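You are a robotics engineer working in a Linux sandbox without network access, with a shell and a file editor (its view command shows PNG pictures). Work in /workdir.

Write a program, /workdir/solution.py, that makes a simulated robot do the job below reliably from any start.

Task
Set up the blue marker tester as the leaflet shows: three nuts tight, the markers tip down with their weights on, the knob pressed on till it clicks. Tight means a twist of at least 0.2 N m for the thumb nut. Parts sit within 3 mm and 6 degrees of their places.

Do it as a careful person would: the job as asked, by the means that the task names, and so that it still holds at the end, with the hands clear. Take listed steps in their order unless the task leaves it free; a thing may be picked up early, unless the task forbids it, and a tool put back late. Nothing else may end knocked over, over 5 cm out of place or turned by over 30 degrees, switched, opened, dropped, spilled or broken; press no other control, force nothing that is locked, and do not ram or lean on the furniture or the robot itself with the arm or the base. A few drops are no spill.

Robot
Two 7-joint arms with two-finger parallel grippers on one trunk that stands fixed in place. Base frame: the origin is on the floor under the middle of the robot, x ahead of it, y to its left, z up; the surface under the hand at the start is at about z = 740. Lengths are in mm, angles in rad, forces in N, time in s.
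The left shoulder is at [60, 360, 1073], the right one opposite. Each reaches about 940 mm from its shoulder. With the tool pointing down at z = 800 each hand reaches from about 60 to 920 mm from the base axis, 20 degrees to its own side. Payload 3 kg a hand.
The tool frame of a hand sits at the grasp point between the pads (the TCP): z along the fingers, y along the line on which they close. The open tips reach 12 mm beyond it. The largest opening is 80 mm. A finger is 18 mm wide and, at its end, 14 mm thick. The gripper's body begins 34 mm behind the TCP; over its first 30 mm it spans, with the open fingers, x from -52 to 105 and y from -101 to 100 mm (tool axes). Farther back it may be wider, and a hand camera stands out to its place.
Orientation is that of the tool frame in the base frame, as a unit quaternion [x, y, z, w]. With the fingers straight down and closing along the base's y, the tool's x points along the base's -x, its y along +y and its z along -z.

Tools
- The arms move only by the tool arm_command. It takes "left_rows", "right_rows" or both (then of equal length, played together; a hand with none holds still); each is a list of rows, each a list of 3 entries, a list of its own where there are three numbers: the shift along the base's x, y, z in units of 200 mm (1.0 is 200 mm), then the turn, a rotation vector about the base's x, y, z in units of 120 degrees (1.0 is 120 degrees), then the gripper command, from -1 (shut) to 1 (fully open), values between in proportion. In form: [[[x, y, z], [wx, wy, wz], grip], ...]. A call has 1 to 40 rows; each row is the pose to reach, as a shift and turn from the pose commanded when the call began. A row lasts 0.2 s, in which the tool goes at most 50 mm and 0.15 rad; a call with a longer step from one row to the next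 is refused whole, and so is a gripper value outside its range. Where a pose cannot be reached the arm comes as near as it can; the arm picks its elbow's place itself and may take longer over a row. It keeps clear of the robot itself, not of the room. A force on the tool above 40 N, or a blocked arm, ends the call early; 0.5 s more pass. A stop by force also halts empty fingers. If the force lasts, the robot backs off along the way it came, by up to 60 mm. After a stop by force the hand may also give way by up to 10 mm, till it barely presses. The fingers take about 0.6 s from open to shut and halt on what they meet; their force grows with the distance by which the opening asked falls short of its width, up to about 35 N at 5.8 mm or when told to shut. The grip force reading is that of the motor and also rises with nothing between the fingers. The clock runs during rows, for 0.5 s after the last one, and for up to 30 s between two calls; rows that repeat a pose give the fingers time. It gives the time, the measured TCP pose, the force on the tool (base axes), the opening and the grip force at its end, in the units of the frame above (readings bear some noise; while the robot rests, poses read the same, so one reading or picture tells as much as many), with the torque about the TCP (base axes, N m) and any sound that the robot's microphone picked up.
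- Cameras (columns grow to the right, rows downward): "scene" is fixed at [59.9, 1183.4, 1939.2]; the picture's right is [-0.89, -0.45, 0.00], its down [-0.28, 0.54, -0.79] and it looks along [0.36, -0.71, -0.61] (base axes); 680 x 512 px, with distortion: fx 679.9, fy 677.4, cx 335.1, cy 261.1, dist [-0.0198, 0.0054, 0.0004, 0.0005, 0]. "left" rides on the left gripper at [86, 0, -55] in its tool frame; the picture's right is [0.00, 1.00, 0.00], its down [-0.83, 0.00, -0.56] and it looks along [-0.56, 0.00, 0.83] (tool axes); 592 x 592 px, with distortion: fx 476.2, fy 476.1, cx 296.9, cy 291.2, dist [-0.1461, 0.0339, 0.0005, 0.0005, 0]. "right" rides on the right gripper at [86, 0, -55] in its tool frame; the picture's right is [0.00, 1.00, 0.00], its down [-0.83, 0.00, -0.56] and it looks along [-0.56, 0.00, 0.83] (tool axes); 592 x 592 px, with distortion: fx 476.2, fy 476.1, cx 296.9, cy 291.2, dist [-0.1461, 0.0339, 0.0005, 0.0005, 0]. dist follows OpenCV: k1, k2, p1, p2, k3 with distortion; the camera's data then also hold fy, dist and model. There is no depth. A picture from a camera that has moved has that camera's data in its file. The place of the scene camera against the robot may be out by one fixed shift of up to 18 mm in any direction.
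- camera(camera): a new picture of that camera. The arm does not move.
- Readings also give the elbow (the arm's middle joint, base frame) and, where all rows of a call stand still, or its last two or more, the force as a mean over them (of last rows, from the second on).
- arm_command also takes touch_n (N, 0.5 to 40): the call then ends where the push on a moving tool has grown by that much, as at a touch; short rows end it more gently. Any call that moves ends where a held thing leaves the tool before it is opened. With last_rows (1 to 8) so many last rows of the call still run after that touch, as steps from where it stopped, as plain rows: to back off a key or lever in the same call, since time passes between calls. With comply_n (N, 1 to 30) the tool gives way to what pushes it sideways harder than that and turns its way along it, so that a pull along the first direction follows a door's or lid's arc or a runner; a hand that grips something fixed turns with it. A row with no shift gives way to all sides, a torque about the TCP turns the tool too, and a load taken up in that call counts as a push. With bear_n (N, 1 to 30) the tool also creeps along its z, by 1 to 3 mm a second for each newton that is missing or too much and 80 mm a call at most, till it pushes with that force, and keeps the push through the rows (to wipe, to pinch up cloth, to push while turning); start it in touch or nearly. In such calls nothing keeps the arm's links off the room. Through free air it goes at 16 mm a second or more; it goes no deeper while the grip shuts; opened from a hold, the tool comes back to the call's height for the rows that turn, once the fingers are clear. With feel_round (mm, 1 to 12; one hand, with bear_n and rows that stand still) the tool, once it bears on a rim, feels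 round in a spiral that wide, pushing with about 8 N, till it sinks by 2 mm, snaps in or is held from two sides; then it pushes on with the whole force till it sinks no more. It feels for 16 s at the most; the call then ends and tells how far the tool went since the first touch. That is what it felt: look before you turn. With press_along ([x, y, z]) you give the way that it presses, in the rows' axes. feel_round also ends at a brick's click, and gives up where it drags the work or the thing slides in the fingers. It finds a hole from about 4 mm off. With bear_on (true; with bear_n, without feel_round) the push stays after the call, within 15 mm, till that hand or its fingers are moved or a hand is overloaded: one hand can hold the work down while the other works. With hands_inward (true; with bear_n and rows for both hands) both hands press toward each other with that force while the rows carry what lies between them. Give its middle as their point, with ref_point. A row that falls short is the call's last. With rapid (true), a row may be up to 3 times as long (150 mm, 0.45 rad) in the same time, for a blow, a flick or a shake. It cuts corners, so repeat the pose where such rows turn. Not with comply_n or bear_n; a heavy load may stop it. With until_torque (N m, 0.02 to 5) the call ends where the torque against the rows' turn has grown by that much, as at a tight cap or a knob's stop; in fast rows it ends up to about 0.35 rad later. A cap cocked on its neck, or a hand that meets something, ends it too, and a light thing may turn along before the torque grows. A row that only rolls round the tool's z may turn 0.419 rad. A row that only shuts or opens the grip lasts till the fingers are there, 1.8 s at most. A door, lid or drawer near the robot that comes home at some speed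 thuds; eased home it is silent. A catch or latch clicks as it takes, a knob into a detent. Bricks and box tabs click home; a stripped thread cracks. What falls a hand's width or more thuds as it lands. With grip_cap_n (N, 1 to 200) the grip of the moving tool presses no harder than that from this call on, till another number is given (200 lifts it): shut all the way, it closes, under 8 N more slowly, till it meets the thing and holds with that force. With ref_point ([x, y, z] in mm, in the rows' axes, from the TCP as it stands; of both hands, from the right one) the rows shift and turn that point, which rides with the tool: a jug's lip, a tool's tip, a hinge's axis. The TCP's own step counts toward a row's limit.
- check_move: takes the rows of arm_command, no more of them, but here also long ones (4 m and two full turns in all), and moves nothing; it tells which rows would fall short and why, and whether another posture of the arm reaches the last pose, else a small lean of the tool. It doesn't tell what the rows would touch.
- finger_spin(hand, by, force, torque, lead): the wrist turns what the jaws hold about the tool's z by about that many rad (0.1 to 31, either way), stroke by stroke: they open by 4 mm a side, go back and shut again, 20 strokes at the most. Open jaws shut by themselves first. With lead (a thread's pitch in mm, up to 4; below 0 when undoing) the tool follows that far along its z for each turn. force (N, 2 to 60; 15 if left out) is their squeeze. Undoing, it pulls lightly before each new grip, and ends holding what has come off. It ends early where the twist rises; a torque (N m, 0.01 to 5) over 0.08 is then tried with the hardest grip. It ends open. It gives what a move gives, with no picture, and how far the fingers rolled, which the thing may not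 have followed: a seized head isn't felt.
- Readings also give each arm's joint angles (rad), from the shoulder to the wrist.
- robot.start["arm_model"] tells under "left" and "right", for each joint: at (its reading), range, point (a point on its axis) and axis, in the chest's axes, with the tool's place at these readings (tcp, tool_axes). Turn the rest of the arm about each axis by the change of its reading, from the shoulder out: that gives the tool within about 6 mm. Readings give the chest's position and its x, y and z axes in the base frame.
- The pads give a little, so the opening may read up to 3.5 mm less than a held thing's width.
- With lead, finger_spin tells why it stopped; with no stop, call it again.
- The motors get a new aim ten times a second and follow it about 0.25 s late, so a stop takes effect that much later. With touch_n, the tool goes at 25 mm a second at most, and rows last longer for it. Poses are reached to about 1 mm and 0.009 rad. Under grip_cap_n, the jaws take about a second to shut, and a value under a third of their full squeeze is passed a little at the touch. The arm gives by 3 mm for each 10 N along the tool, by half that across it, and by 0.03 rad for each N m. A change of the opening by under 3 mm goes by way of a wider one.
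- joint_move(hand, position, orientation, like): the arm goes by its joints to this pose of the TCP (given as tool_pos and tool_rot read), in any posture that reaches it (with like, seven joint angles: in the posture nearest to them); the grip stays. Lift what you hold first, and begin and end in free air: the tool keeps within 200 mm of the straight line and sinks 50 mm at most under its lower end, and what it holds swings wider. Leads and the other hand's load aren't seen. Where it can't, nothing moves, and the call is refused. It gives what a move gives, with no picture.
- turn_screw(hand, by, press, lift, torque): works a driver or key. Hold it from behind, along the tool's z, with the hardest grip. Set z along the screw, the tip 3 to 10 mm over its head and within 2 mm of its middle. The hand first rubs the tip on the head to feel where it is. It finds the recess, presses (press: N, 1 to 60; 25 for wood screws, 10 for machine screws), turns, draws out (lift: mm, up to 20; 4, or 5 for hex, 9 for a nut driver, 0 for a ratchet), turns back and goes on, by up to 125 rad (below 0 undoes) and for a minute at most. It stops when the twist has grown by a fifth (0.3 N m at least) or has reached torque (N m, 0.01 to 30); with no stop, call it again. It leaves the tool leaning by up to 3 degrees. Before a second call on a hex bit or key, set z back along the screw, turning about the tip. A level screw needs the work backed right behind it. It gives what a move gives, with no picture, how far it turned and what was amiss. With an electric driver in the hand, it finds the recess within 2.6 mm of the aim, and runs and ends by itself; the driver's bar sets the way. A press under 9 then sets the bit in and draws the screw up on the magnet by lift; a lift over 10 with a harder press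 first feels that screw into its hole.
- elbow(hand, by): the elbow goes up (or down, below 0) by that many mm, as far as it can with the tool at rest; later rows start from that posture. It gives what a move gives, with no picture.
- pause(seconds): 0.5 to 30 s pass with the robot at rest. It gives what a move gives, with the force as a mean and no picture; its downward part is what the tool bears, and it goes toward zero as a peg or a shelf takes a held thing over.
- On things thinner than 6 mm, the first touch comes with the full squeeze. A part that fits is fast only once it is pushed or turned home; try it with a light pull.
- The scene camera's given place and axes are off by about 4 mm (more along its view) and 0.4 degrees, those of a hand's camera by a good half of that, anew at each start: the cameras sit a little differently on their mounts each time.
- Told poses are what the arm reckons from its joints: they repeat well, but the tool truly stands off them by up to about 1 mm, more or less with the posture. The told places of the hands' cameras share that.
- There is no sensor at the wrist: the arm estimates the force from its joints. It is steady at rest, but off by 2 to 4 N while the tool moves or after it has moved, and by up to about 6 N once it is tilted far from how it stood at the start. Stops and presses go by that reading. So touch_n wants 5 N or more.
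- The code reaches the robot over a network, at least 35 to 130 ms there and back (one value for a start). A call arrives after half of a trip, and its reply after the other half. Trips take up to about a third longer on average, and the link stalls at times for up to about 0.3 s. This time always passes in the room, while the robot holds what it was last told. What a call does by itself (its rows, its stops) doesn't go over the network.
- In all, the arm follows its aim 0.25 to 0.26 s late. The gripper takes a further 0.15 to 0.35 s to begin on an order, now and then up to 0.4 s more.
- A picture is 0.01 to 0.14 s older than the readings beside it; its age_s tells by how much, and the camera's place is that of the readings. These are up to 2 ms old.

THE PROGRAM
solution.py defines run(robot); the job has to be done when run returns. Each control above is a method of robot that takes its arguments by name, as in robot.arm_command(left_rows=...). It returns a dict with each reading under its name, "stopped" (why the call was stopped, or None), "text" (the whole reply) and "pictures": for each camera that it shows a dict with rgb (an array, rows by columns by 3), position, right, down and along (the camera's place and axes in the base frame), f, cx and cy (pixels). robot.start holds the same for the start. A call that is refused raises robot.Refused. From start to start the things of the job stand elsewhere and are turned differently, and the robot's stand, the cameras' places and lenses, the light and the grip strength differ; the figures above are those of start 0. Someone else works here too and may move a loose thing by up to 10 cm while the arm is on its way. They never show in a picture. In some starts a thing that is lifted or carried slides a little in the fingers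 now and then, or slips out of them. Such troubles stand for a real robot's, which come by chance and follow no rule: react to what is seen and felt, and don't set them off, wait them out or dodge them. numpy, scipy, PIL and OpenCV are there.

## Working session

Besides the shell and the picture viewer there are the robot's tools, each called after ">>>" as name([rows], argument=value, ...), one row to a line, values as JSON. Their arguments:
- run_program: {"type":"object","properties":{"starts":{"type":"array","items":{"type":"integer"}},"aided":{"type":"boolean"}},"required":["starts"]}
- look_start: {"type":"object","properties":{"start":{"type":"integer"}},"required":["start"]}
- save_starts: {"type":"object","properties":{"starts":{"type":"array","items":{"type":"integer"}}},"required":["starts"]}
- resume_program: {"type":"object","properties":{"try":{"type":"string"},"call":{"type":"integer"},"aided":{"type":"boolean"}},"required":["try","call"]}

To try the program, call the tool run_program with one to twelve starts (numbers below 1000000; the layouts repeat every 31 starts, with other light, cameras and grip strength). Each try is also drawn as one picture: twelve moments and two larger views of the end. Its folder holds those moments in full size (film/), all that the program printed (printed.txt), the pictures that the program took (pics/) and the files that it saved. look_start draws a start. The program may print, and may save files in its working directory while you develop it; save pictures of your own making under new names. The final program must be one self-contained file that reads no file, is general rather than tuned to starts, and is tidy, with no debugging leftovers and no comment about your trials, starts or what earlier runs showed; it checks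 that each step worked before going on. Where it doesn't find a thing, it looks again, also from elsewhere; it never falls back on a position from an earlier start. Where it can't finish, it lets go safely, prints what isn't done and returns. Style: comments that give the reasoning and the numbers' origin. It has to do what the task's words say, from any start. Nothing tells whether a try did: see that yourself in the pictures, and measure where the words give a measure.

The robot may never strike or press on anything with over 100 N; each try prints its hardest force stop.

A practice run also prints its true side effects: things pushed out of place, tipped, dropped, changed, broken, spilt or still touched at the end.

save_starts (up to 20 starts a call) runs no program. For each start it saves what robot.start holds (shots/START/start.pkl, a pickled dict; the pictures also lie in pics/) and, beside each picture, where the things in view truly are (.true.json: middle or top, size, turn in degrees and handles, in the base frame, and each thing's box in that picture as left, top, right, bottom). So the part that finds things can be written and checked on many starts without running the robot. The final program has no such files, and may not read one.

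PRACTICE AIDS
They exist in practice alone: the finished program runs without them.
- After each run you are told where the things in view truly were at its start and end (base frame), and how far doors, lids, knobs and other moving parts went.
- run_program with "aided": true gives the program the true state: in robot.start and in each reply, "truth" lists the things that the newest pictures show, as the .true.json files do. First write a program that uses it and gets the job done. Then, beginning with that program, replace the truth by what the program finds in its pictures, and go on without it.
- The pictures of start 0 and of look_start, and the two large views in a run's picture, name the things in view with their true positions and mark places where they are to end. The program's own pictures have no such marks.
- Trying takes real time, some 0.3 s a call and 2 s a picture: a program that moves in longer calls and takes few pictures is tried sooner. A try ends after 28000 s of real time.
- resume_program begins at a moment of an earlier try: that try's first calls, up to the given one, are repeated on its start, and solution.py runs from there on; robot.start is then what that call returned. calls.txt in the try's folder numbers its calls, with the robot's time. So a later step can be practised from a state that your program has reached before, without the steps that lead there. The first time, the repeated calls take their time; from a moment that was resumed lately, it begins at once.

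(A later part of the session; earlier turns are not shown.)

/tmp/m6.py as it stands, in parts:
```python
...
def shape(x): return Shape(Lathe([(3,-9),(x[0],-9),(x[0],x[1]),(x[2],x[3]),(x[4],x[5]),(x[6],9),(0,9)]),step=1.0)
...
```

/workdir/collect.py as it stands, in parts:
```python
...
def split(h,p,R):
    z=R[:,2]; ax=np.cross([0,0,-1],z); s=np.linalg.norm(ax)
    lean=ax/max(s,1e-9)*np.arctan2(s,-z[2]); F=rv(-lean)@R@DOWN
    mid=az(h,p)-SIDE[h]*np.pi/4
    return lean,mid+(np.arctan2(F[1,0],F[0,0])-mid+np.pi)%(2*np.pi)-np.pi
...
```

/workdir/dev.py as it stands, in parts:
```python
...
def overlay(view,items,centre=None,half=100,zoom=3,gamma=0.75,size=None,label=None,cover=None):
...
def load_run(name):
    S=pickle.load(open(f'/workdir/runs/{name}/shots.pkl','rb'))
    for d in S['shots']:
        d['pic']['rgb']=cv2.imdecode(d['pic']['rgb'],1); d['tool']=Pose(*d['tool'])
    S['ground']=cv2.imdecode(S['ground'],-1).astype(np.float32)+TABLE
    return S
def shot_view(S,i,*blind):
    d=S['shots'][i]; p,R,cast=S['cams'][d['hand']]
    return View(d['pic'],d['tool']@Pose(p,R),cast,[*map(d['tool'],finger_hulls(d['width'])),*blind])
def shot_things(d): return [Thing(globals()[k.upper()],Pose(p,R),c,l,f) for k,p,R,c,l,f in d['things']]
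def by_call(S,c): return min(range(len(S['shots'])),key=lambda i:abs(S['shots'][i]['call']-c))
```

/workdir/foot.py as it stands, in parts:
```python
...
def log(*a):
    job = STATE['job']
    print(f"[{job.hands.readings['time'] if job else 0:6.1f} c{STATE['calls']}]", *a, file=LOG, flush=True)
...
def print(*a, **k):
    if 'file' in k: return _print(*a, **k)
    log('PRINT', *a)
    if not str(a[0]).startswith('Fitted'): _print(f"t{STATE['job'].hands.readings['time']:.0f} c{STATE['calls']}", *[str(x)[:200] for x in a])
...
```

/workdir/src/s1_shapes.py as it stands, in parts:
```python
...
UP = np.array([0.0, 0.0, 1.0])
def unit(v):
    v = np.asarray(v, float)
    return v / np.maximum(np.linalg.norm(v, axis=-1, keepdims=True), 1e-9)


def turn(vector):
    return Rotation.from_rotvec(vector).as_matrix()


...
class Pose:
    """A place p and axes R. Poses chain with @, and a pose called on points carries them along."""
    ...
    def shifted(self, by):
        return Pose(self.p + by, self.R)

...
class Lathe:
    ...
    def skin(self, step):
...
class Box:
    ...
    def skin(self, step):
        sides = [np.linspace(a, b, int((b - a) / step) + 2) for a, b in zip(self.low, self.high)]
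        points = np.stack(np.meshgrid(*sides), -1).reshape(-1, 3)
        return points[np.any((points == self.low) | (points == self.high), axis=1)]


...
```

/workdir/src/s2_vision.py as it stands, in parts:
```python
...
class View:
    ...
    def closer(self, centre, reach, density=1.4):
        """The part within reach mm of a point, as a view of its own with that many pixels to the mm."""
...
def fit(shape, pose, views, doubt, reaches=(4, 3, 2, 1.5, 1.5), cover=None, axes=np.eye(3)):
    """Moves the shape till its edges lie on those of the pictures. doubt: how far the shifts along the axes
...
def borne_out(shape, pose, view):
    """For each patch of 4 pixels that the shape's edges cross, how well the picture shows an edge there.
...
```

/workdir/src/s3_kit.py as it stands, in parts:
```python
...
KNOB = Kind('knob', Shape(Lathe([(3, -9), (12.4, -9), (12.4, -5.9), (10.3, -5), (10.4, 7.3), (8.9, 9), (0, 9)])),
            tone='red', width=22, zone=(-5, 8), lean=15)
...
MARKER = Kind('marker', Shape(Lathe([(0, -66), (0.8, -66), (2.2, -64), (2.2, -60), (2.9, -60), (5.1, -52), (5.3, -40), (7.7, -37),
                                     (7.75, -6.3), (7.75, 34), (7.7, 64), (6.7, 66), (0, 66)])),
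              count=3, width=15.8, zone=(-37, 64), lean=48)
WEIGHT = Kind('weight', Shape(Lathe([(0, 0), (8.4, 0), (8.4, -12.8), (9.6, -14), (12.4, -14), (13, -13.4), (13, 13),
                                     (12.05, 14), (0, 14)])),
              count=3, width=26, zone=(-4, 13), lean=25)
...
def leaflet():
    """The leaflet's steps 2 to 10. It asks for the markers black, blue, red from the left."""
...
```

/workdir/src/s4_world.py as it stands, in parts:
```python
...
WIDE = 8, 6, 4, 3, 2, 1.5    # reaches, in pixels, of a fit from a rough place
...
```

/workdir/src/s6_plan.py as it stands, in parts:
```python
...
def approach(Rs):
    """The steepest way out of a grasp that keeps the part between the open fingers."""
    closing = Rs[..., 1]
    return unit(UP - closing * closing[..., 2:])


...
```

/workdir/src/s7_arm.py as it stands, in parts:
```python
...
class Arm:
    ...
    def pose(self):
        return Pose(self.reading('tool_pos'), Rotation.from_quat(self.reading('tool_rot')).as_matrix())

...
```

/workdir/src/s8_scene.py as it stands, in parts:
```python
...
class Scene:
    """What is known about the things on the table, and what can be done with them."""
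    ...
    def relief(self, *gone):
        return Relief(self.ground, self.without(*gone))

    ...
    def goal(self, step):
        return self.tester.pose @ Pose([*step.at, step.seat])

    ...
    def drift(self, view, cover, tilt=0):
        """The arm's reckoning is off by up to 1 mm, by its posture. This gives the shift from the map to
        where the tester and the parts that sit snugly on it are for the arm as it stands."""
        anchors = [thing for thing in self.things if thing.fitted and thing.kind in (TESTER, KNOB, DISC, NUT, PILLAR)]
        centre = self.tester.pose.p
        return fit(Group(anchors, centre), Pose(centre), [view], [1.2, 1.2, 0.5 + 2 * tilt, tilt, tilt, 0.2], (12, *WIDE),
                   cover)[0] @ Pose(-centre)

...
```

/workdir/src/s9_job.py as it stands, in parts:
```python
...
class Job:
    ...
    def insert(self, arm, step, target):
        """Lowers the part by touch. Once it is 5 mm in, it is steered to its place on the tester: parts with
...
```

```bash
cd /workdir && export OMP_NUM_THREADS=1 && cat > /tmp/a2.py <<'E'
import sys; sys.path.insert(0,'/workdir')
from dev import *
res=[]
for run in sys.argv[1:]:
    S=load_run(run); touched=set()
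    for i,d in enumerate(S['shots']):
        if not d['held']: continue
        th=shot_things(d); held=th[d['held'][0]]
        if held.kind is not WEIGHT or d['step']<15 or d['step']>17: continue
        sc=Scene(); sc.things=th; sc.tester=th[0]; sc.ground=S['ground']
        load=d['tool']@Pose(*d['held'][1:])
        step=leaflet()[d['step']]
        if np.linalg.norm((load.p-sc.goal(step).p)[:2])>8: continue
        if d['step'] in touched: continue
        touched.add(d['step'])
        v=shot_view(S,i,load(WEIGHT.shape.skin(4)))
        mouth=sc.tester.pose([*step.at,step.mouth])
        mate=min((t for t in th if t.fitted and t.kind is MARKER),key=lambda t:np.linalg.norm(t.pose.p-mouth))
        out=[]
        for tilt in (0,0.15,0.3):
            dr=sc.drift(v,sc.relief(held),tilt)
            seen=fit(MARKER.shape,dr@mate.pose,[v.closer(dr(mouth),24,2.5)],[2,2,0.2,0,0,0],WIDE,sc.relief(mate,held))[0]
            out.append((seen([0,0,66])-(dr@mate.pose)([0,0,66]))[:2])
        res.append(np.ravel(out))
        print(run,d['hand'][0],d['step'],'yaw %4.0f'%((d['tool'].yaw+360)%360-180),'top',(mate.pose([0,0,66])-mouth)[:2],'res',*out)
print(np.sqrt(np.mean(np.square(res),0)))
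E
python /tmp/a2.py 038_start37 038_start39 038_start41 038_start42 038_start48 038_start51 038_start57 038_start58 038_start59 038_start9 038_start95
```

```text
038_start37 r 15 yaw   60 top [0.69 1.29] res [-0.19 -0.28] [-0.22 -0.33] [-0.31 -0.42]
038_start37 r 16 yaw   82 top [-0.37  0.11] res [ 0.16 -0.07] [ 0.14 -0.05] [0.18 0.05]
038_start37 r 17 yaw   60 top [-0.07 -0.37] res [-0.05  0.04] [ 0.15 -0.03] [ 0.27 -0.04]
038_start39 r 15 yaw   53 top [ 1.89 -0.11] res [-0.15 -0.18] [-0.14 -0.14] [-0.06 -0.13]
038_start39 l 16 yaw  -45 top [0.16 0.13] res [ 0.01 -0.15] [ 0.06 -0.11] [ 0.18 -0.04]
038_start39 r 17 yaw   60 top [-1.48 -1.72] res [-0.05  0.22] [-0.1  0.3] [0.11 0.67]
038_start41 r 15 yaw   90 top [ 1.45 -2.06] res [0.3  0.42] [0.29 0.45] [0.26 0.43]
038_start41 r 16 yaw   60 top [-0.15 -0.32] res [-0.24  0.24] [-0.32  0.27] [-0.4   0.34]
038_start41 r 17 yaw   60 top [-0.29 -0.8 ] res [-0.35  1.18] [-0.36  1.13] [-0.49  0.81]
038_start42 r 15 yaw   60 top [-0.19 -0.13] res [-0.38  0.15] [-0.36  0.11] [-0.27  0.05]
038_start42 l 16 yaw  -45 top [-0.71  0.28] res [-0.56 -0.52] [-0.52 -0.49] [-0.53 -0.44]
038_start42 r 17 yaw   82 top [ 0.66 -1.12] res [-0.27 -0.31] [-0.17 -0.34] [-0.22 -0.45]
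038_start48 r 15 yaw   75 top [1.52 0.11] res [0.49 0.12] [0.35 0.15] [0.49 0.17]
038_start48 r 16 yaw   82 top [-0.13 -0.3 ] res [ 0.26 -0.09] [ 0.39 -0.1 ] [ 0.34 -0.01]
038_start48 r 17 yaw   90 top [-0.8   0.29] res [ 1.06 -1.05] [ 1.1  -1.05] [ 1.12 -1.05]
038_start51 r 15 yaw   82 top [ 1.66 -0.81] res [ 0.36 -0.07] [ 0.4  -0.05] [ 0.45 -0.03]
038_start51 r 16 yaw  120 top [ 0.97 -1.2 ] res [ 0.08 -0.11] [ 0.01 -0.05] [-0.04  0.02]
038_start51 r 17 yaw   60 top [-0.39  0.38] res [0.36 0.05] [0.39 0.05] [0.4  0.08]
038_start57 r 15 yaw   60 top [-1.19 -2.38] res [0.09 0.22] [0.1  0.13] [0.17 0.07]
038_start57 r 16 yaw   83 top [ 0.38 -1.47] res [0.48 0.4 ] [0.43 0.4 ] [0.36 0.4 ]
038_start57 r 17 yaw   53 top [0.18 0.1 ] res [0.06 0.52] [0.01 0.49] [0.02 0.39]
038_start58 r 15 yaw  113 top [ 0.35 -1.73] res [-0.38  0.06] [-0.37  0.04] [-0.39 -0.06]
038_start58 r 16 yaw   60 top [0.64 1.62] res [-0.11  0.12] [-0.1   0.11] [-0.15  0.11]
038_start58 r 17 yaw   53 top [0.38 1.46] res [-0.46  0.12] [-0.43  0.06] [-0.46 -0.08]
038_start59 l 15 yaw  -60 top [-0.47 -0.2 ] res [ 0.18 -0.04] [0.25 0.03] [0.35 0.07]
038_start59 r 16 yaw   75 top [-0.15  0.47] res [-0.09  0.26] [-0.08  0.28] [-0.1  0.3]
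038_start59 r 17 yaw   75 top [-0.3   0.21] res [0.26 0.14] [0.23 0.15] [0.16 0.13]
038_start9 r 15 yaw   67 top [-0.47 -1.03] res [0.37 0.32] [0.38 0.34] [0.39 0.33]
038_start9 l 16 yaw  -60 top [-1.7   1.13] res [0.3  0.52] [0.26 0.5 ] [0.05 0.65]
038_start9 l 17 yaw  -82 top [-1.08 -0.77] res [0.56 1.23] [0.45 1.29] [0.34 1.38]
038_start95 r 15 yaw  120 top [ 1.78 -1.48] res [0.04 0.4 ] [0.03 0.41] [-0.01  0.36]
038_start95 r 16 yaw   60 top [-0.4  -0.16] res [-0.11  0.42] [-0.14  0.4 ] [-0.37  0.27]
038_start95 r 17 yaw   60 top [-0.31  0.01] res [ 0.25 -0.11] [ 0.28 -0.05] [ 0.21 -0.04]
[0.34 0.43 0.34 0.43 0.36 0.43]
```

```bash
cd /workdir && cat > /tmp/a3.py <<'E'
import re,sys,glob,numpy as np
np.set_printoptions(precision=1,suppress=True,linewidth=200)
rows=[]
for f in sorted(glob.glob('/workdir/runs/038_start*/log.txt')):
    L=open(f).read().split('\n')
    for i,l in enumerate(L):
        if 'levering:' in l:
            T=np.array(eval(re.search(r'(\[\[.*\]\])',l).group(1)))
            P=[];j=i+1;sh=None
            while len(P)<5 and j<len(L):
                m=re.search(r' p\[(.*?)\]',L[j])
                if L[j].startswith('      .') and m: P.append(eval(m.group(1)))
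                m=re.search(r'short: \w+ \[(.*?)\]',L[j])
                if m: sh=np.array(m.group(1).split(),float)
                j+=1
            P=np.array(P); home=P[3]-sh; P=P-home
            E=(P[:4]-T)[:,:2]; u=T[3,:2]-T[2,:2]; u/=np.linalg.norm(u); v=np.array([-u[1],u[0]]); w=T[1,:2]-T[0,:2]; w/=np.linalg.norm(w)
            rows.append([*E[0],E[1]@w,E[3]@u,E[3]@v,(P[4]-P[3])[:2]@u,(P[4]-P[3])[:2]@v,P[3,2],P[4,2]])
R=np.array(rows); print(len(R)); print('e0x e0y lever_along final_along final_across release_along release_across z z2'); np.set_printoptions(precision=2); print(R.mean(0)); print(R.std(0)); print(np.abs(R).max(0))
E
python /tmp/a3.py
```

```text
72
e0x e0y lever_along final_along final_across release_along release_across z z2
[ 0.05 -0.02 -0.09 -0.07 -0.02  0.01 -0.03  1.33  1.39]
[0.39 0.41 0.41 0.39 0.41 0.16 0.25 0.35 0.32]
[1.07 0.94 1.   1.   1.1  0.85 1.08 2.   2.1 ]
```

```bash
cd /workdir && grep -n "RAKE\|Looking" runs/038_start59/log.txt | cut -c1-150; n=$(grep -n "RAKE" runs/038_start59/log.txt | head -1 | cut -d: -f1); sed -n "$((n-12)),$((n+42))p" runs/038_start59/log.txt | grep -v '^      \. \|before: held\|picture:' | cut -c1-230
```

```text
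307:[ 427.0 c184] PRINT Looking again: the pillar slipped out of the right hand.
544:[ 819.1 c330] PRINT Looking again: the bush is not where it was.
801:[1101.2 c477] PRINT Looking again: the weight slipped out of the right hand.
839:[1126.8 c498] PRINT RAKE weight [ 572.9 -103.7  753. ]
903:[1234.8 c530] PRINT RAKE weight [ 556.1 -115.7  753. ]
948:[1297.3 c551] PRINT RAKE weight [ 556.1 -115.6  753. ]
993:[1361.1 c572] PRINT RAKE weight [ 556.  -115.7  753. ]
1038:[1422.1 c593] PRINT RAKE weight [ 555.9 -115.7  753. ]
1088:[1498.5 c620] PRINT Looking again: the weight slipped out of the right hand.
[1126.8 c498] refit: marker [768.9  76.6 820. ] T0.2 score 0.22 (0.1s)
[1126.8 c498] refit: marker [768.9 118.7 820. ] T1.5 score 0.22 (0.1s)
[1126.8 c498] refit: marker [768.4 166.2 820. ] T2.9 score 0.10 (0.1s)
[1126.8 c498] take_stock: 
    tester [699.9 -90.  780. ] T0.0
    board [669.4 119.5 750. ] T0.0
    weight [419.7 125.7 754. ] T0.0
    weight [776.5 239.8 754. ] T0.0
    weight [ 572.9 -103.7  753. ] T90.0
    missing [] (12.9s)
[1126.8 c498] urgent: ['weight [ 572.9 -103.7  753. ] T90.0'] (34.0s)
[1126.8 c498] plan: [ 593.7 -103.7  868.5] T143.0 -> [ 571.2 -103.7  868.5] T143.0 part to [ 552.9 -103.7] (0.0s)
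[1126.8 c498] PRINT RAKE weight [ 572.9 -103.7  753. ]
[1126.8 c498] TAKE bluemarker [742.3 -89.6 862. ] T0.9 right price 7.5 pitch 37 at [ 0.  0. 59.] open 30 pick [743.1 -89.1 921. ] lean 37 yaw 106 place [743.1 -89.1 921. ] lean 37 yaw 106
[1168.2 c501] refit: marker [742.4 -89.8 862.9] T1.3 score 0.72 (0.0s)
[1168.2 c501] examine: marker was [742.3 -89.6 862. ] T0.9 seen [742.4 -89.8 862.9] T1.3 err [-0.6 -0.8  0.9] trueT1 (0.1s)
[1176.4 c506] plan: [ 593.6 -104.1  868.6] T143.0 -> [ 571.1 -104.1  868.6] T143.0 part to [ 552.9 -103.7] (0.0s)
[1180.5 c508] look_past_load: held [-36.    0.   46.9] load [582.2 -68.6 837.6] T0.8 err [ 0.2 -0.6  0.6] trueT1 (0.2s)
[1182.7 c510] look_past_load: held [-36.    0.   46.8] load [523.2  70.9 857.9] T0.8 err [ 0.2 -0.1  0.9] trueT1 (0.2s)
[1182.7 c510] examine: weight was [ 572.9 -103.7  753. ] T90.0 seen [ 573.1 -103.7  753. ] T90.0 err [0.1 0.3 0. ] trueT90 (1.0s)
[1182.7 c510] plan: [ 593.9 -103.7  868.6] T142.5 -> [ 571.4 -103.7  868.6] T142.5 part to [ 553.1 -103.7] (0.0s)
[1200.0 c516] look_past_load: held [-36.    0.   46.7] load [562.8 -67.1 837.6] T0.4 err [-0.2 -0.1  1.6] trueT1 (0.2s)
[1202.2 c518] look_past_load: held [-35.9   0.   46.7] load [503.8  70.8 857.2] T0.2 err [-0.2 -0.2  1.2] trueT0 (0.2s)
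[1202.2 c518] examine: weight was [ 553.1 -103.7  753. ] T90.0 seen [ 555.2 -115.9  753. ] T90.0 err [0.2 0.1 0. ] trueT90 (1.1s)
[1202.2 c519] look_past_load: held [-35.9  -0.   46.7] load [503.9  70.7 857.2] T0.3 err [-0.1 -0.3  1.2] trueT0 (0.2s)
[1210.3 c521] look_past_load: held [-35.9  -0.   46.6] load [742.8 -89.6 958.6] T1.2 err [-0.2  0.4  1.6] trueT1 (0.2s)
```

```bash
cd /workdir && for s in 57 95; do n=$(grep -n "doesn't go home" runs/038_start$s/log.txt | head -1 | cut -d: -f1); echo == $s; sed -n "$((n-42)),$((n))p" runs/038_start$s/log.txt | grep -v 'before: held\|picture:\|drift' | cut -c1-200; done
```

```text
== 57
[ 230.0 c96] examine: knob was [ 539.9 -316.   749. ] T0.0 seen [ 540.4 -315.5  749. ] T0.0 (0.2s)
      . 231.9 c97 r n5  p[540.4, -315.5, 781.4] F[-0.1, -1.2, -0.1] T[0.11, -0.23, 0.09] w36.3 g0 e1330  
      . 233.0 c98 r n2  p[540.2, -315.3, 781.4] F[1.5, -0.1, -0.3] T[0.03, 0.03, 0.02] w36.3 g0 e1330  
      . 235.2 c99 r n8 {'touch_n': 8} p[540.2, -315.6, 754.5] F[1.3, -1.4, 0.2] T[0.15, 0.01, 0.03] w36.3 g0 e1313  
      . 236.5 c100 r n1  p[540.3, -315.8, 754.6] F[2.3, -1.3, -0.5] T[0.12, 0.14, -0.01] w22.2 g23 e1313  
      . 238.0 c101 r n4  p[540.3, -315.2, 772.1] F[1.6, -1.8, -0.7] T[0.11, 0.08, -0.03] w22.2 g23 e1324  
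      . 240.8 c102 r n11  p[642.4, -172.7, 822.5] F[0.4, -1.1, 0.2] T[0.09, -0.03, 0.08] w22.2 g23 e1297  
[ 240.8 c103] look_past_load: held [-0.2  0.   5.6] load [ 642.5 -172.5  816.9] T0.4 (0.2s)
[ 240.8 c103] sight: goal [ 642.6 -171.6  789.1] mouth [ 642.6 -171.6  790.1] (0.1s)
      . 242.5 c104 r n3  p[642.8, -171.8, 809.4] F[1.1, -1.3, 0.4] T[0.12, -0.01, 0.13] w22.2 g23 e1290  
      . 244.2 c105 r n5 {'touch_n': 14} p[643.5, -171.5, 800.4] F[1.3, -1.5, 1.5] T[0.07, 0.08, 0.04] w22.5 g23 e1285 stopped in row 5 (right hand): the force on the tool changed by as much as was ask
[ 244.2 c105] short: True [1.  0.3 5.7] (0.0s)
[ 244.2 c105] short: True [1.  0.3 5.7] (0.0s)
      . 245.7 c106 r n4  p[643.1, -172.2, 822.3] F[1.4, -1.0, -1.5] T[0.1, 0.1, -0.06] w22.5 g23 e1297  
[ 245.7 c107] look_past_load: held [-0.2  0.   5.6] load [ 643.3 -172.   816.7] T0.4 (0.2s)
[ 245.7 c107] sight: goal [ 642.5 -171.7  789.2] mouth [ 642.5 -171.7  790.2] (0.1s)
      . 247.3 c108 r n3  p[642.0, -171.3, 808.7] F[0.1, -1.4, -0.1] T[0.09, -0.03, 0.0] w22.2 g23 e1290  
      . 249.2 c109 r n6 {'touch_n': 14} p[643.6, -171.3, 799.7] F[1.6, -1.7, 2.3] T[0.18, 0.18, 0.09] w22.2 g23 e1285 stopped in row 6 (right hand): the force on the tool changed by as much as was ask
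[ 249.2 c109] short: True [1.2 0.6 4.9] (0.0s)
      . 264.0 c110 r n2 {'bear_n': 22, 'feel_round': 4, 'press_along': [0, 0, -1]} p[653.1, -164.9, 793.2] F[0.4, -1.7, 1.7] T[0.22, 0.05, 0.04] w22.2 g23 e1276 stopped in row 2 (right hand): it sank 
      . 265.1 c111 r n2 {'touch_n': 8} p[653.4, -164.6, 793.0] F[0.7, -1.8, 6.5] T[0.2, 0.18, 0.01] w22.2 g23 e1275  
[ 265.1 c111] short: True [11.   7.3 -1.8] (0.0s)
      . 267.0 c112 r n6  p[642.1, -172.1, 819.9] F[1.2, -0.6, -1.0] T[-0.07, -0.06, -0.09] w22.2 g24 e1296  
[ 267.0 c113] look_past_load: held [-0.2  0.   5.6] load [ 642.2 -171.9  814.3] T0.3 (0.2s)
[ 267.0 c113] sight: goal [ 642.4 -171.8  789.2] mouth [ 642.4 -171.8  790.2] (0.2s)
      . 268.8 c114 r n3  p[642.3, -171.9, 809.1] F[2.5, 0.1, -1.1] T[-0.06, 0.11, -0.06] w22.2 g23 e1291  
      . 270.7 c115 r n6 {'touch_n': 14} p[644.0, -171.2, 799.2] F[2.1, -0.3, 0.4] T[-0.04, 0.15, -0.04] w22.2 g23 e1285 stopped in row 6 (right hand): the force on the tool changed by as much as was a
[ 270.7 c115] short: True [1.7 0.8 4.4] (0.0s)
      . 278.3 c116 r n2 {'bear_n': 22, 'feel_round': 4, 'press_along': [0, 0, -1]} p[639.5, -176.6, 793.3] F[1.0, -1.3, 1.9] T[0.16, 0.05, 0.02] w22.2 g22 e1285 stopped in row 2 (right hand): it sank 
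      . 279.4 c117 r n2 {'touch_n': 8} p[639.5, -176.7, 793.0] F[-0.4, -1.4, 6.8] T[0.17, 0.17, 0.05] w22.2 g23 e1285  
[ 279.4 c117] short: True [-2.8 -4.7 -1.8] (0.0s)
      . 281.0 c118 r n5  p[642.6, -172.2, 820.1] F[0.5, 0.5, 0.3] T[-0.01, -0.08, 0.07] w22.2 g23 e1296  
[ 281.0 c118] PRINT Looking again: the knob doesn't go home.
== 95
[ 105.0 c49] examine: knob was [ 503.9 -567.1  749. ] T0.0 seen [ 503.9 -567.2  749. ] T0.0 err [-0.1 -0.2  0. ] trueT0 (0.2s)
      . 106.8 c50 r n5  p[504.3, -566.9, 782.2] F[0.2, -0.9, 2.4] T[0.0, 0.02, 0.06] w36.0 g0 e1328  
      . 107.8 c51 r n2  p[503.1, -567.4, 782.2] F[0.4, -0.1, 2.5] T[-0.1, 0.1, 0.12] w36.0 g0 e1328  
      . 109.9 c52 r n8 {'touch_n': 8} p[504.8, -567.1, 753.2] F[-0.4, -0.6, 1.5] T[0.16, 0.07, -0.09] w36.0 g0 e1310  
      . 111.0 c53 r n1  p[504.8, -567.1, 753.2] F[-0.3, -0.5, 1.9] T[0.14, 0.03, -0.08] w22.3 g40 e1310  
      . 112.4 c54 r n4  p[504.8, -567.4, 771.4] F[0.0, -0.7, 1.5] T[0.19, 0.06, -0.03] w22.3 g40 e1321  
      . 117.2 c55 r n21  p[642.0, -319.9, 821.2] F[-0.8, -0.4, 3.3] T[0.01, 0.0, 0.13] w22.3 g40 e1310  
[ 117.2 c56] look_past_load: held [0.2 0.  3.6] load [ 641.9 -320.   817.6] T0.2 err [-2.1 -3.  -0.4] trueT4 (0.2s)
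[ 117.2 c56] sight: goal [ 641.8 -322.1  788.9] mouth [ 641.8 -322.1  789.9] (0.2s)
      . 118.7 c57 r n3  p[641.6, -322.5, 806.8] F[0.1, -0.8, 3.1] T[-0.06, 0.06, -0.02] w22.3 g40 e1303  
      . 120.0 c58 r n5 {'touch_n': 14} p[642.4, -322.0, 802.0] F[-1.1, -1.1, 3.9] T[0.09, 0.09, 0.06] w22.1 g40 e1299 stopped in row 4 (right hand): the force on the tool changed by as much as was ask
[ 120.0 c58] short: True [ 0.5 -0.   9.5] (0.0s)
[ 120.0 c58] short: True [ 0.5 -0.   9.5] (0.0s)
      . 121.4 c59 r n4  p[642.0, -321.7, 820.3] F[-0.6, -1.2, -0.2] T[0.14, 0.1, 0.0] w22.1 g40 e1309  
[ 121.4 c60] look_past_load: held [0.2 0.  3.6] load [ 641.9 -321.8  816.7] T0.3 err [-2.1 -2.8 -0.3] trueT2 (0.2s)
[ 121.4 c60] sight: goal [ 642.  -322.   788.9] mouth [ 642.  -322.   789.9] (0.2s)
      . 123.0 c61 r n3  p[641.4, -322.1, 805.8] F[0.2, 0.2, 1.6] T[-0.01, 0.12, 0.12] w22.1 g40 e1302  
      . 124.3 c62 r n5 {'touch_n': 14} p[643.0, -321.8, 801.8] F[-1.8, -1.3, 3.1] T[0.18, -0.13, -0.02] w22.1 g40 e1299 stopped in row 4 (right hand): the force on the tool changed by as much as was a
[ 124.3 c62] short: True [0.9 0.  9.3] (0.0s)
      . 129.0 c63 r n2 {'bear_n': 22, 'feel_round': 4, 'press_along': [0, 0, -1]} p[640.4, -324.4, 792.5] F[-0.6, -1.3, 4.3] T[0.13, 0.09, -0.08] w22.1 g40 e1296 stopped in row 2 (right hand): it sank
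      . 130.1 c64 r n2 {'touch_n': 8} p[640.6, -324.4, 792.8] F[0.4, -0.7, 2.5] T[0.03, 0.2, -0.05] w22.1 g40 e1295 stopped in row 2 (right hand): the force on the tool changed by as much as was asked
[ 130.1 c64] short: True [-1.5 -2.6  0.3] (0.0s)
      . 131.7 c65 r n5  p[642.2, -321.6, 820.0] F[-0.1, -0.2, 1.3] T[0.03, 0.1, -0.12] w22.1 g40 e1309  
[ 131.7 c66] look_past_load: held [0.2 0.  3.6] load [ 642.1 -321.7  816.4] T0.3 err [-1.9 -2.7 -0.6] trueT2 (0.2s)
[ 131.7 c66] sight: goal [ 642.2 -322.4  788.9] mouth [ 642.2 -322.4  789.9] (0.1s)
      . 133.2 c67 r n3  p[641.7, -322.4, 806.2] F[0.2, -0.4, 3.7] T[0.12, -0.04, 0.04] w22.1 g40 e1302  
      . 134.4 c68 r n5 {'touch_n': 14} p[642.9, -322.0, 802.1] F[1.2, -0.7, 2.9] T[0.05, 0.09, 0.04] w22.1 g40 e1299 stopped in row 3 (right hand): the force on the tool changed by as much as was aske
[ 134.4 c68] short: True [0.6 0.2 9.5] (0.0s)
      . 138.9 c69 r n2 {'bear_n': 22, 'feel_round': 4, 'press_along': [0, 0, -1]} p[640.3, -324.3, 792.8] F[0.3, -1.8, 4.2] T[0.1, 0.25, -0.01] w22.1 g40 e1296 stopped in row 2 (right hand): it sank a
      . 139.9 c70 r n2 {'touch_n': 8} p[640.2, -324.3, 792.5] F[0.6, -0.5, 2.1] T[0.02, 0.16, 0.06] w22.1 g40 e1295 stopped in row 2 (right hand): the force on the tool changed by as much as was asked
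[ 139.9 c70] short: True [-2.1 -2.1 -0.1] (0.0s)
      . 141.5 c71 r n5  p[642.7, -322.2, 820.6] F[-0.3, 0.6, 0.3] T[-0.03, 0.03, -0.12] w22.1 g40 e1309  
[ 141.5 c71] PRINT Looking again: the knob doesn't go home.
```

```bash
cd /workdir && export OMP_NUM_THREADS=1 && cat > /tmp/a1.py <<'E'
import sys; sys.path.insert(0,'/workdir')
from dev import *
ims=[]
for run,cs in (('038_start57',(96,103,107,113)),('038_start95',(49,56,60,66))):
  S=load_run(run)
  for c in cs:
    i=by_call(S,c); d=S['shots'][i]; v=shot_view(S,i)
    th=shot_things(d)
    m=[t for t in th if t.kind is KNOB][0]
    pose=m.pose if not d['held'] else d['tool']@Pose(*d['held'][1:])
    print([t for t in d['truth'] if 'knob' in t['name']])
    ims.append(overlay(v,[(KNOB.shape,pose)],pose.p,70,size=400,label=run+' '+str(c)))
cv2.imwrite('/tmp/o.png',np.vstack([np.hstack(ims[:4]),np.hstack(ims[4:])])[...,::-1])
E
python /tmp/a1.py; for s in 57 95; do n=$(grep -n "doesn't go home" runs/038_start$s/log.txt | head -1 | cut -d: -f1); echo == $s; sed -n "$n,$((n+110))p" runs/038_start$s/log.txt | grep 'knob\|short\|touch_n.: 14\|heard' | cut -c1-230; done
```

```text
[]
[]
[]
[]
[{'name': 'speed knob', 'centre': [504.0, -567.0, 749.0], 'size': [25.0, 25.0, 18.0], 'yaw': 105.0, 'tilt': 0, 'foot_top_z': [740.0, 758.0]}]
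[{'name': 'speed knob', 'centre': [644.0, -317.0, 818.0], 'size': [25.0, 25.0, 18.0], 'yaw': 161.0, 'tilt': 4, 'foot_top_z': [808.0, 828.0]}]
[{'name': 'speed knob', 'centre': [644.0, -319.0, 817.0], 'size': [25.0, 25.0, 18.0], 'yaw': 162.0, 'tilt': 2, 'foot_top_z': [807.0, 827.0]}]
[{'name': 'speed knob', 'centre': [644.0, -319.0, 817.0], 'size': [25.0, 25.0, 18.0], 'yaw': 163.0, 'tilt': 2, 'foot_top_z': [807.0, 827.0]}]
== 57
[ 281.0 c118] PRINT Looking again: the knob doesn't go home.
    knob [ 458.5 -258.8  749. ] T0.0
[ 312.3 c142] STEP the knob
[ 312.3 c142] TAKE knob [ 458.5 -258.8  749. ] T0.0 right price 1.0 pitch 0 at [0.  0.  4.8] open 36 pick [ 458.5 -258.8  753.8] lean 0 yaw 60 place [ 642.5 -172.   793.8] lean 0 yaw 60
[ 337.4 c145] examine: knob was [ 458.5 -258.8  749. ] T0.0 seen [ 458.8 -258.3  749. ] T0.0 (0.2s)
      . 351.4 c154 r n6 {'touch_n': 14} p[643.1, -171.1, 793.7] F[-3.4, -3.3, 10.9] T[0.11, 0.05, 0.02] w22.2 g23 e1280  ['heard: snap']
[ 351.4 c154] short: False [ 0.1 -0.2  0. ] (0.0s)
[ 351.4 c154] short: False [ 0.1 -0.2  0. ] (0.0s)
[ 357.0 c158] refit: knob [ 642.6 -172.1  790.7] T0.1 score 0.67 (0.0s)
[ 357.0 c158] examine: knob was [ 642.5 -172.   789. ] T0.0 seen [ 642.6 -172.1  790.7] T0.1 (0.1s)
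[ 357.0 c158] PRINT Fitted the knob.
[ 384.8 c171] short: False [ 0.2 -0.3  0. ] (0.0s)
[ 384.8 c171] short: False [ 0.2 -0.3  0. ] (0.0s)
== 95
[ 141.5 c71] PRINT Looking again: the knob doesn't go home.
    knob [ 465.9 -251.6  749. ] T0.0
[ 170.6 c95] STEP the knob
[ 170.6 c95] TAKE knob [ 465.9 -251.6  749. ] T0.0 right price 1.0 pitch 0 at [0.  0.  4.8] open 36 pick [ 465.9 -251.6  753.8] lean 0 yaw 60 place [ 641.7 -321.1  793.8] lean 0 yaw 52
[ 196.0 c98] examine: knob was [ 465.9 -251.6  749. ] T0.0 seen [ 465.1 -252.9  749. ] T0.0 (0.2s)
[ 203.4 c103] PRINT Looking again: the knob slipped out of the right hand.
```

View /tmp/o.png

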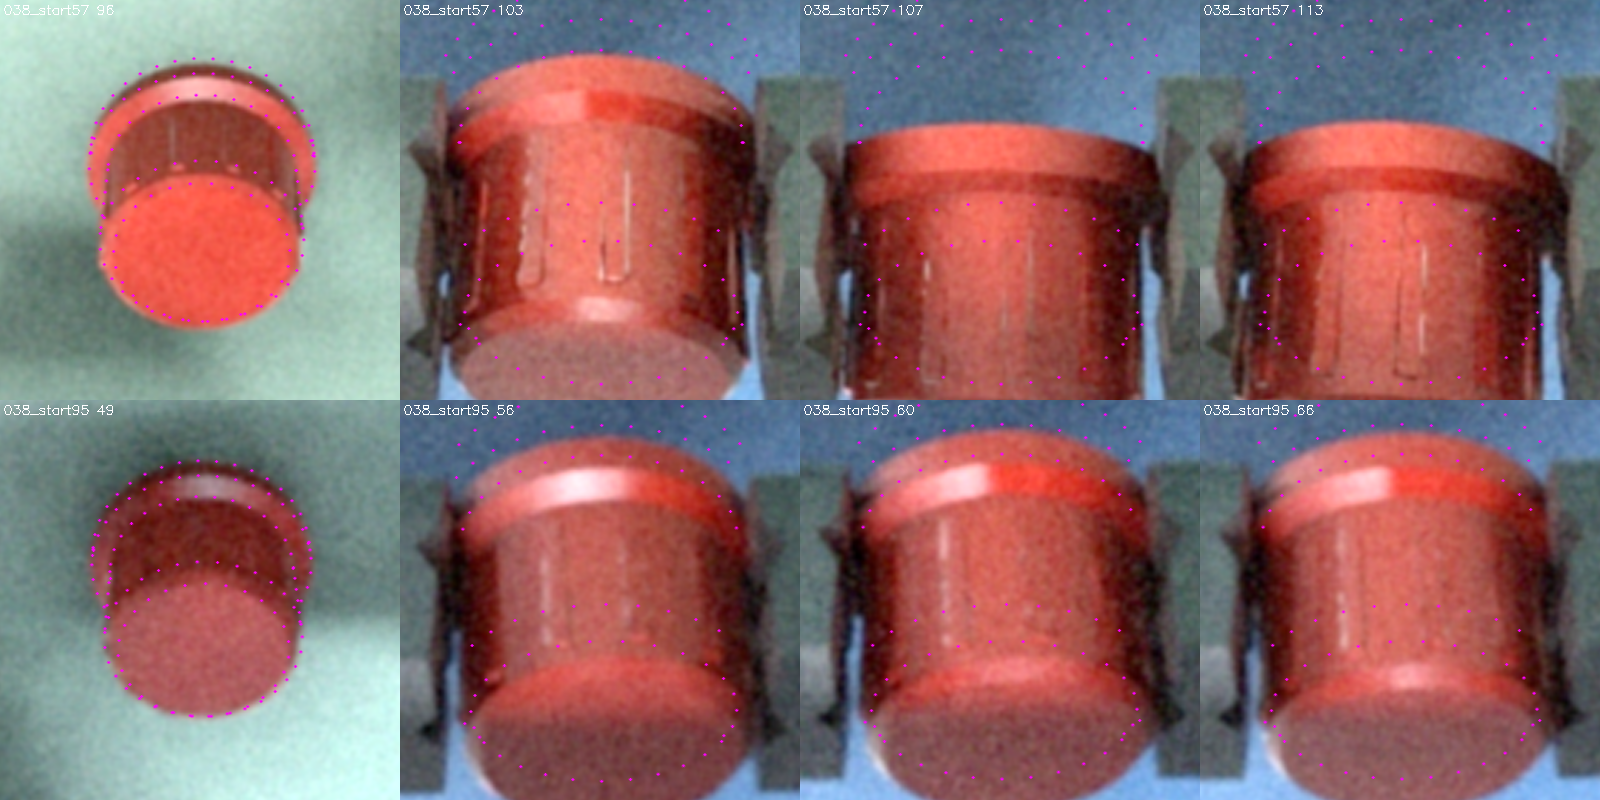

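```bash
cd /workdir && export OMP_NUM_THREADS=1 && ls runs | grep -v "\." | sed 's/_start.*//' | sort | uniq -c | tail -9 | tr '\n' ' '; cat > /tmp/a4.py <<'E'
import sys; sys.path.insert(0,'/workdir')
from dev import *
import re
TRUE = {'ring': 'thrust ring', 'nut': 'thumb nut', 'bush': 'guide bush', 'weight': 'load weight', 'knob': 'knob', 'disc': 'test disc','bar': 'bridge bar', 'marker': 'test marker', 'pillar': 'pillar'}
out=[]
for run in sys.argv[2:]:
    S=load_run(run)
    for i,d in enumerate(S['shots']):
        if not d['held']: continue
        th=shot_things(d); kind=th[d['held'][0]].kind; tool=d['tool']; held=Pose(*d['held'][1:]); load=tool@held
        ts=[t for t in d['truth'] or [] if TRUE[kind.name] in t['name'] and np.linalg.norm(load.p-t['centre'])<40]
        t=min(ts,key=lambda t:np.linalg.norm(load.p-t['centre'])) if ts else None
        across=tool.R[:,1]; axes=np.array([unit(np.cross(across,UP)),across,approach(tool.R)]).T
        view=shot_view(S,i).closer(load.p,kind.size+20,2.5)
        poses=[fit(kind.shape,load,[view],[1,0.15,0.8,0.4,0.8,0.4],WIDE,axes=axes)[0]]; keys=[None]
        for side,slide,swung in itertools.product((0,-4,4,-8,8),(0,5,10,15,20),(0,-9,9)):
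            if slide>5 and side: continue
            start=tool.shifted(side*axes[:,0]-slide*UP)@Pose(R=turn([0,np.radians(swung),0]))@held
            poses.append(fit(kind.shape,start,[view],[1.5,0.15,2,0.4,3,0.4],WIDE,axes=axes)[0]); keys.append((side,slide,swung))
        proofs=[borne_out(kind.shape,p,view) for p in poses]
        out.append(dict(run=run,i=i,call=d['call'],kind=kind.name,keys=keys,poses=[(p.p,p.R) for p in poses],sums=[p.sum() for p in proofs],lens=[len(p) for p in proofs],truth=t,load=(load.p,load.R),axes=axes,tool=(tool.p,tool.R)))
pickle.dump(out,open(sys.argv[1],'wb'))
E
R=$(cd runs; ls -d 03[5-8]_start* | grep -v "\."); A=$(echo $R | tr ' ' '\n' | awk 'NR%2'); B=$(echo $R | tr ' ' '\n' | awk 'NR%2==0'); echo $R | wc -w; (timeout 560 python /tmp/a4.py /tmp/ih1.pkl $A &  timeout 560 python /tmp/a4.py /tmp/ih2.pkl $B; wait); ls -la /tmp/ih*.pkl
```

```text
      1 030       1 031       1 032       1 033       1 034       1 035       1 036      12 037      12 038 26
-rw-r--r-- 1 agent agent 2540469 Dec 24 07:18 /tmp/ih1.pkl
-rw-r--r-- 1 agent agent 2934309 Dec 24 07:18 /tmp/ih2.pkl
```

```bash
cd /workdir && export OMP_NUM_THREADS=1 && cat > /tmp/a5.py <<'E'
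import pickle,numpy as np,collections,sys
np.set_printoptions(precision=1,suppress=True,linewidth=200)
D=pickle.load(open('/tmp/ih1.pkl','rb'))+pickle.load(open('/tmp/ih2.pkl','rb'))
print(len(D))
def tilt(R): return np.degrees(np.arccos(np.clip(R[2,2],-1,1)))
def bad(d,k):
    t=d['truth']
    if not t: return None
    p,R=d['poses'][k] if k is not None else d['load']
    e=np.linalg.norm(p-t['centre']); tl=tilt(R); dt=min(abs(tl-t['tilt']),abs(180-tl-t['tilt']))
    return e,dt
def pick(d,ps,base=0.06,seen=0.21):
    pr=np.array([0 if k is None else base+0.005*k[1]+0.004*abs(k[2])+ps*abs(k[0]) for k in d['keys']])
    s=np.array(d['sums'])/max(d['lens'])-pr
    return (int(np.argmax(s)) if s.max()>seen else None),s
for ps in (9,0.01,0.005,0.0):
    n=collections.Counter()
    for d in D:
        k,s=pick(d,ps); b=bad(d,k)
        if b: n[d['kind']]+= b[0]>2.2 or b[1]>3.5
    print(ps,sum(n.values()),dict(n))
for d in D:
    k,s=pick(d,0.005); k0,s0=pick(d,9); b=bad(d,k); b0=bad(d,k0)
    if b and (b[0]>2.2 or b[1]>3.5 or b0[0]>2.2 or b0[1]>3.5) or not b and k!=k0:
        best=min(range(len(s)),key=lambda j:bad(d,j)[0]+bad(d,j)[1]/2) if b else 0
        print(d['run'],d['call'],d['kind'],'old',np.array(b0 or 0),'%.2f'%s0.max(),'new',k is not None and d['keys'][k],np.array(b or 0),'%.2f'%s.max(),'| best',d['keys'][best],np.array(bad(d,best) or 0),'%.2f'%s[best])
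E
python /tmp/a5.py
```

```text
651
9 13 {'weight': np.int64(0), 'marker': np.int64(7), 'ring': np.int64(2), 'disc': np.int64(0), 'nut': np.int64(0), 'pillar': np.int64(0), 'bar': np.int64(0), 'bush': np.int64(0), 'knob': np.int64(4)}
0.01 7 {'weight': np.int64(0), 'marker': np.int64(5), 'ring': np.int64(2), 'disc': np.int64(0), 'nut': np.int64(0), 'pillar': np.int64(0), 'bar': np.int64(0), 'bush': np.int64(0), 'knob': np.int64(0)}
0.005 8 {'weight': np.int64(0), 'marker': np.int64(6), 'ring': np.int64(2), 'disc': np.int64(0), 'nut': np.int64(0), 'pillar': np.int64(0), 'bar': np.int64(0), 'bush': np.int64(0), 'knob': np.int64(0)}
0.0 12 {'weight': np.int64(2), 'marker': np.int64(8), 'ring': np.int64(2), 'disc': np.int64(0), 'nut': np.int64(0), 'pillar': np.int64(0), 'bar': np.int64(0), 'bush': np.int64(0), 'knob': np.int64(0)}
037_start18 89 ring old [2.5 0.4] 0.57 new None [2.5 0.4] 0.57 | best None [2.5 0.4] 0.57
037_start18 390 marker old [1.6 0.8] 0.37 new (4, 5, 0) [2.4 0.8] 0.37 | best (0, 5, 0) [0.9 0.1] 0.35
038_start22 503 marker old [0.9 9.9] 0.30 new (-4, 0, -9) [1.6 0.6] 0.39 | best (-8, 0, -9) [1.1 0.3] 0.37
038_start22 507 marker old [1.  9.8] 0.29 new (-4, 0, -9) [0.7 0.7] 0.38 | best (-4, 0, -9) [0.7 0.7] 0.38
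038_start42 370 marker old [4.1 0.1] 0.39 new (0, 5, 0) [4.1 0.1] 0.39 | best (0, 15, 0) [1.3 0.9] 0.37
037_start19 80 marker old [2.6 0.1] 0.52 new None [2.6 0.1] 0.52 | best (0, 5, 0) [1.4 0.5] 0.41
037_start19 86 marker old [2.9 0.2] 0.49 new None [2.9 0.2] 0.49 | best (0, 5, 0) [1.4 0.6] 0.44
037_start19 92 marker old [2.6 0.2] 0.58 new None [2.6 0.2] 0.58 | best (0, 5, 0) [0.8 0.6] 0.49
037_start19 93 marker old [2.5 0.3] 0.57 new None [2.5 0.3] 0.57 | best (0, 5, 0) [0.9 0.6] 0.48
037_start7 103 knob old 0 0.23 new (4, 0, 0) 0 0.52 | best None 0 0.23
037_start7 107 knob old 0 0.06 new (8, 0, 9) 0 0.27 | best None 0 0.06
037_start7 113 knob old 0 0.07 new (8, 0, 9) 0 0.28 | best None 0 0.07
037_start7 119 knob old 0 0.06 new (8, 0, 9) 0 0.27 | best None 0 0.06
038_start37 85 knob old 0 0.25 new (4, 0, 0) 0 0.33 | best None 0 0.23
038_start48 84 knob old 0 0.39 new (-4, 0, 0) 0 0.42 | best None 0 0.36
038_start57 103 knob old 0 0.18 new (8, 0, 0) 0 0.21 | best None 0 0.11
038_start57 168 ring old [2.3 0.4] 0.62 new None [2.3 0.4] 0.62 | best (0, 0, 0) [1.8 1. ] 0.58
038_start95 56 knob old [3.7 3.8] 0.21 new (4, 0, 0) [1.1 2.9] 0.28 | best (4, 0, 0) [1.1 2.9] 0.28
038_start95 60 knob old [3.6 1.7] 0.18 new (4, 0, 0) [0.5 1.8] 0.26 | best (4, 0, 0) [0.5 1.8] 0.26
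038_start95 66 knob old [3.4 1.7] 0.17 new (4, 0, 0) [0.4 1.6] 0.28 | best (4, 0, 0) [0.4 1.6] 0.28
038_start95 72 knob old [3.6 0.9] 0.19 new (4, 0, 0) [1.  0.9] 0.29 | best (4, 0, 0) [1.  0.9] 0.29
```

```bash
cd /workdir && export OMP_NUM_THREADS=1 && cat > /tmp/a1.py <<'E'
import sys; sys.path.insert(0,'/workdir')
from dev import *
D=pickle.load(open('/tmp/ih1.pkl','rb'))+pickle.load(open('/tmp/ih2.pkl','rb'))
K=[d for d in D if d['kind']=='knob']
print([(d['run'][4:],round(d['sums'][0]/max(d['lens']),2)) for d in K])
ims=[]
for run,c in (('038_start57',103),('038_start95',60),('037_start7',103),('037_start7',107),('038_start37',85),('038_start48',84),('038_start39',0),('038_start41',0)):
    d=[d for d in K if d['run']==run and (d['call']==c or not c)][0]
    S=load_run(run); v=shot_view(S,d['i'])
    pr=np.array([0 if k is None else 0.06+0.005*k[1]+0.004*abs(k[2])+0.01*abs(k[0]) for k in d['keys']]); k=np.argmax(np.array(d['sums'])/max(d['lens'])-pr)
    pose=Pose(*d['poses'][k])
    ims.append(overlay(v,[(KNOB.shape,pose)],pose.p,90,size=400,label=f"{run} {c} {d['keys'][k]}"))
cv2.imwrite('/tmp/o.png',np.vstack([np.hstack(ims[:4]),np.hstack(ims[4:])])[...,::-1])
E
python /tmp/a1.py
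```

```text
[('start12', np.float64(0.57)), ('start18', np.float64(0.49)), ('start29', np.float64(0.44)), ('start5', np.float64(0.41)), ('start22', np.float64(0.44)), ('start39', np.float64(0.44)), ('start42', np.float64(0.44)), ('start51', np.float64(0.33)), ('start58', np.float64(0.39)), ('start9', np.float64(0.38)), ('start9', np.float64(0.43)), ('start13', np.float64(0.5)), ('start16', np.float64(0.38)), ('start19', np.float64(0.51)), ('start23', np.float64(0.44)), ('start4', np.float64(0.51)), ('start7', np.float64(0.23)), ('start7', np.float64(0.06)), ('start7', np.float64(0.07)), ('start7', np.float64(0.06)), ('start7', np.float64(0.6)), ('start37', np.float64(0.23)), ('start41', np.float64(0.53)), ('start48', np.float64(0.36)), ('start57', np.float64(0.11)), ('start57', np.float64(0.03)), ('start57', np.float64(0.07)), ('start57', np.float64(0.09)), ('start57', np.float64(0.45)), ('start59', np.float64(0.46)), ('start95', np.float64(0.21)), ('start95', np.float64(0.18)), ('start95', np.float64(0.17)), ('start95', np.float64(0.19)), ('start95', np.float64(0.44))]
```

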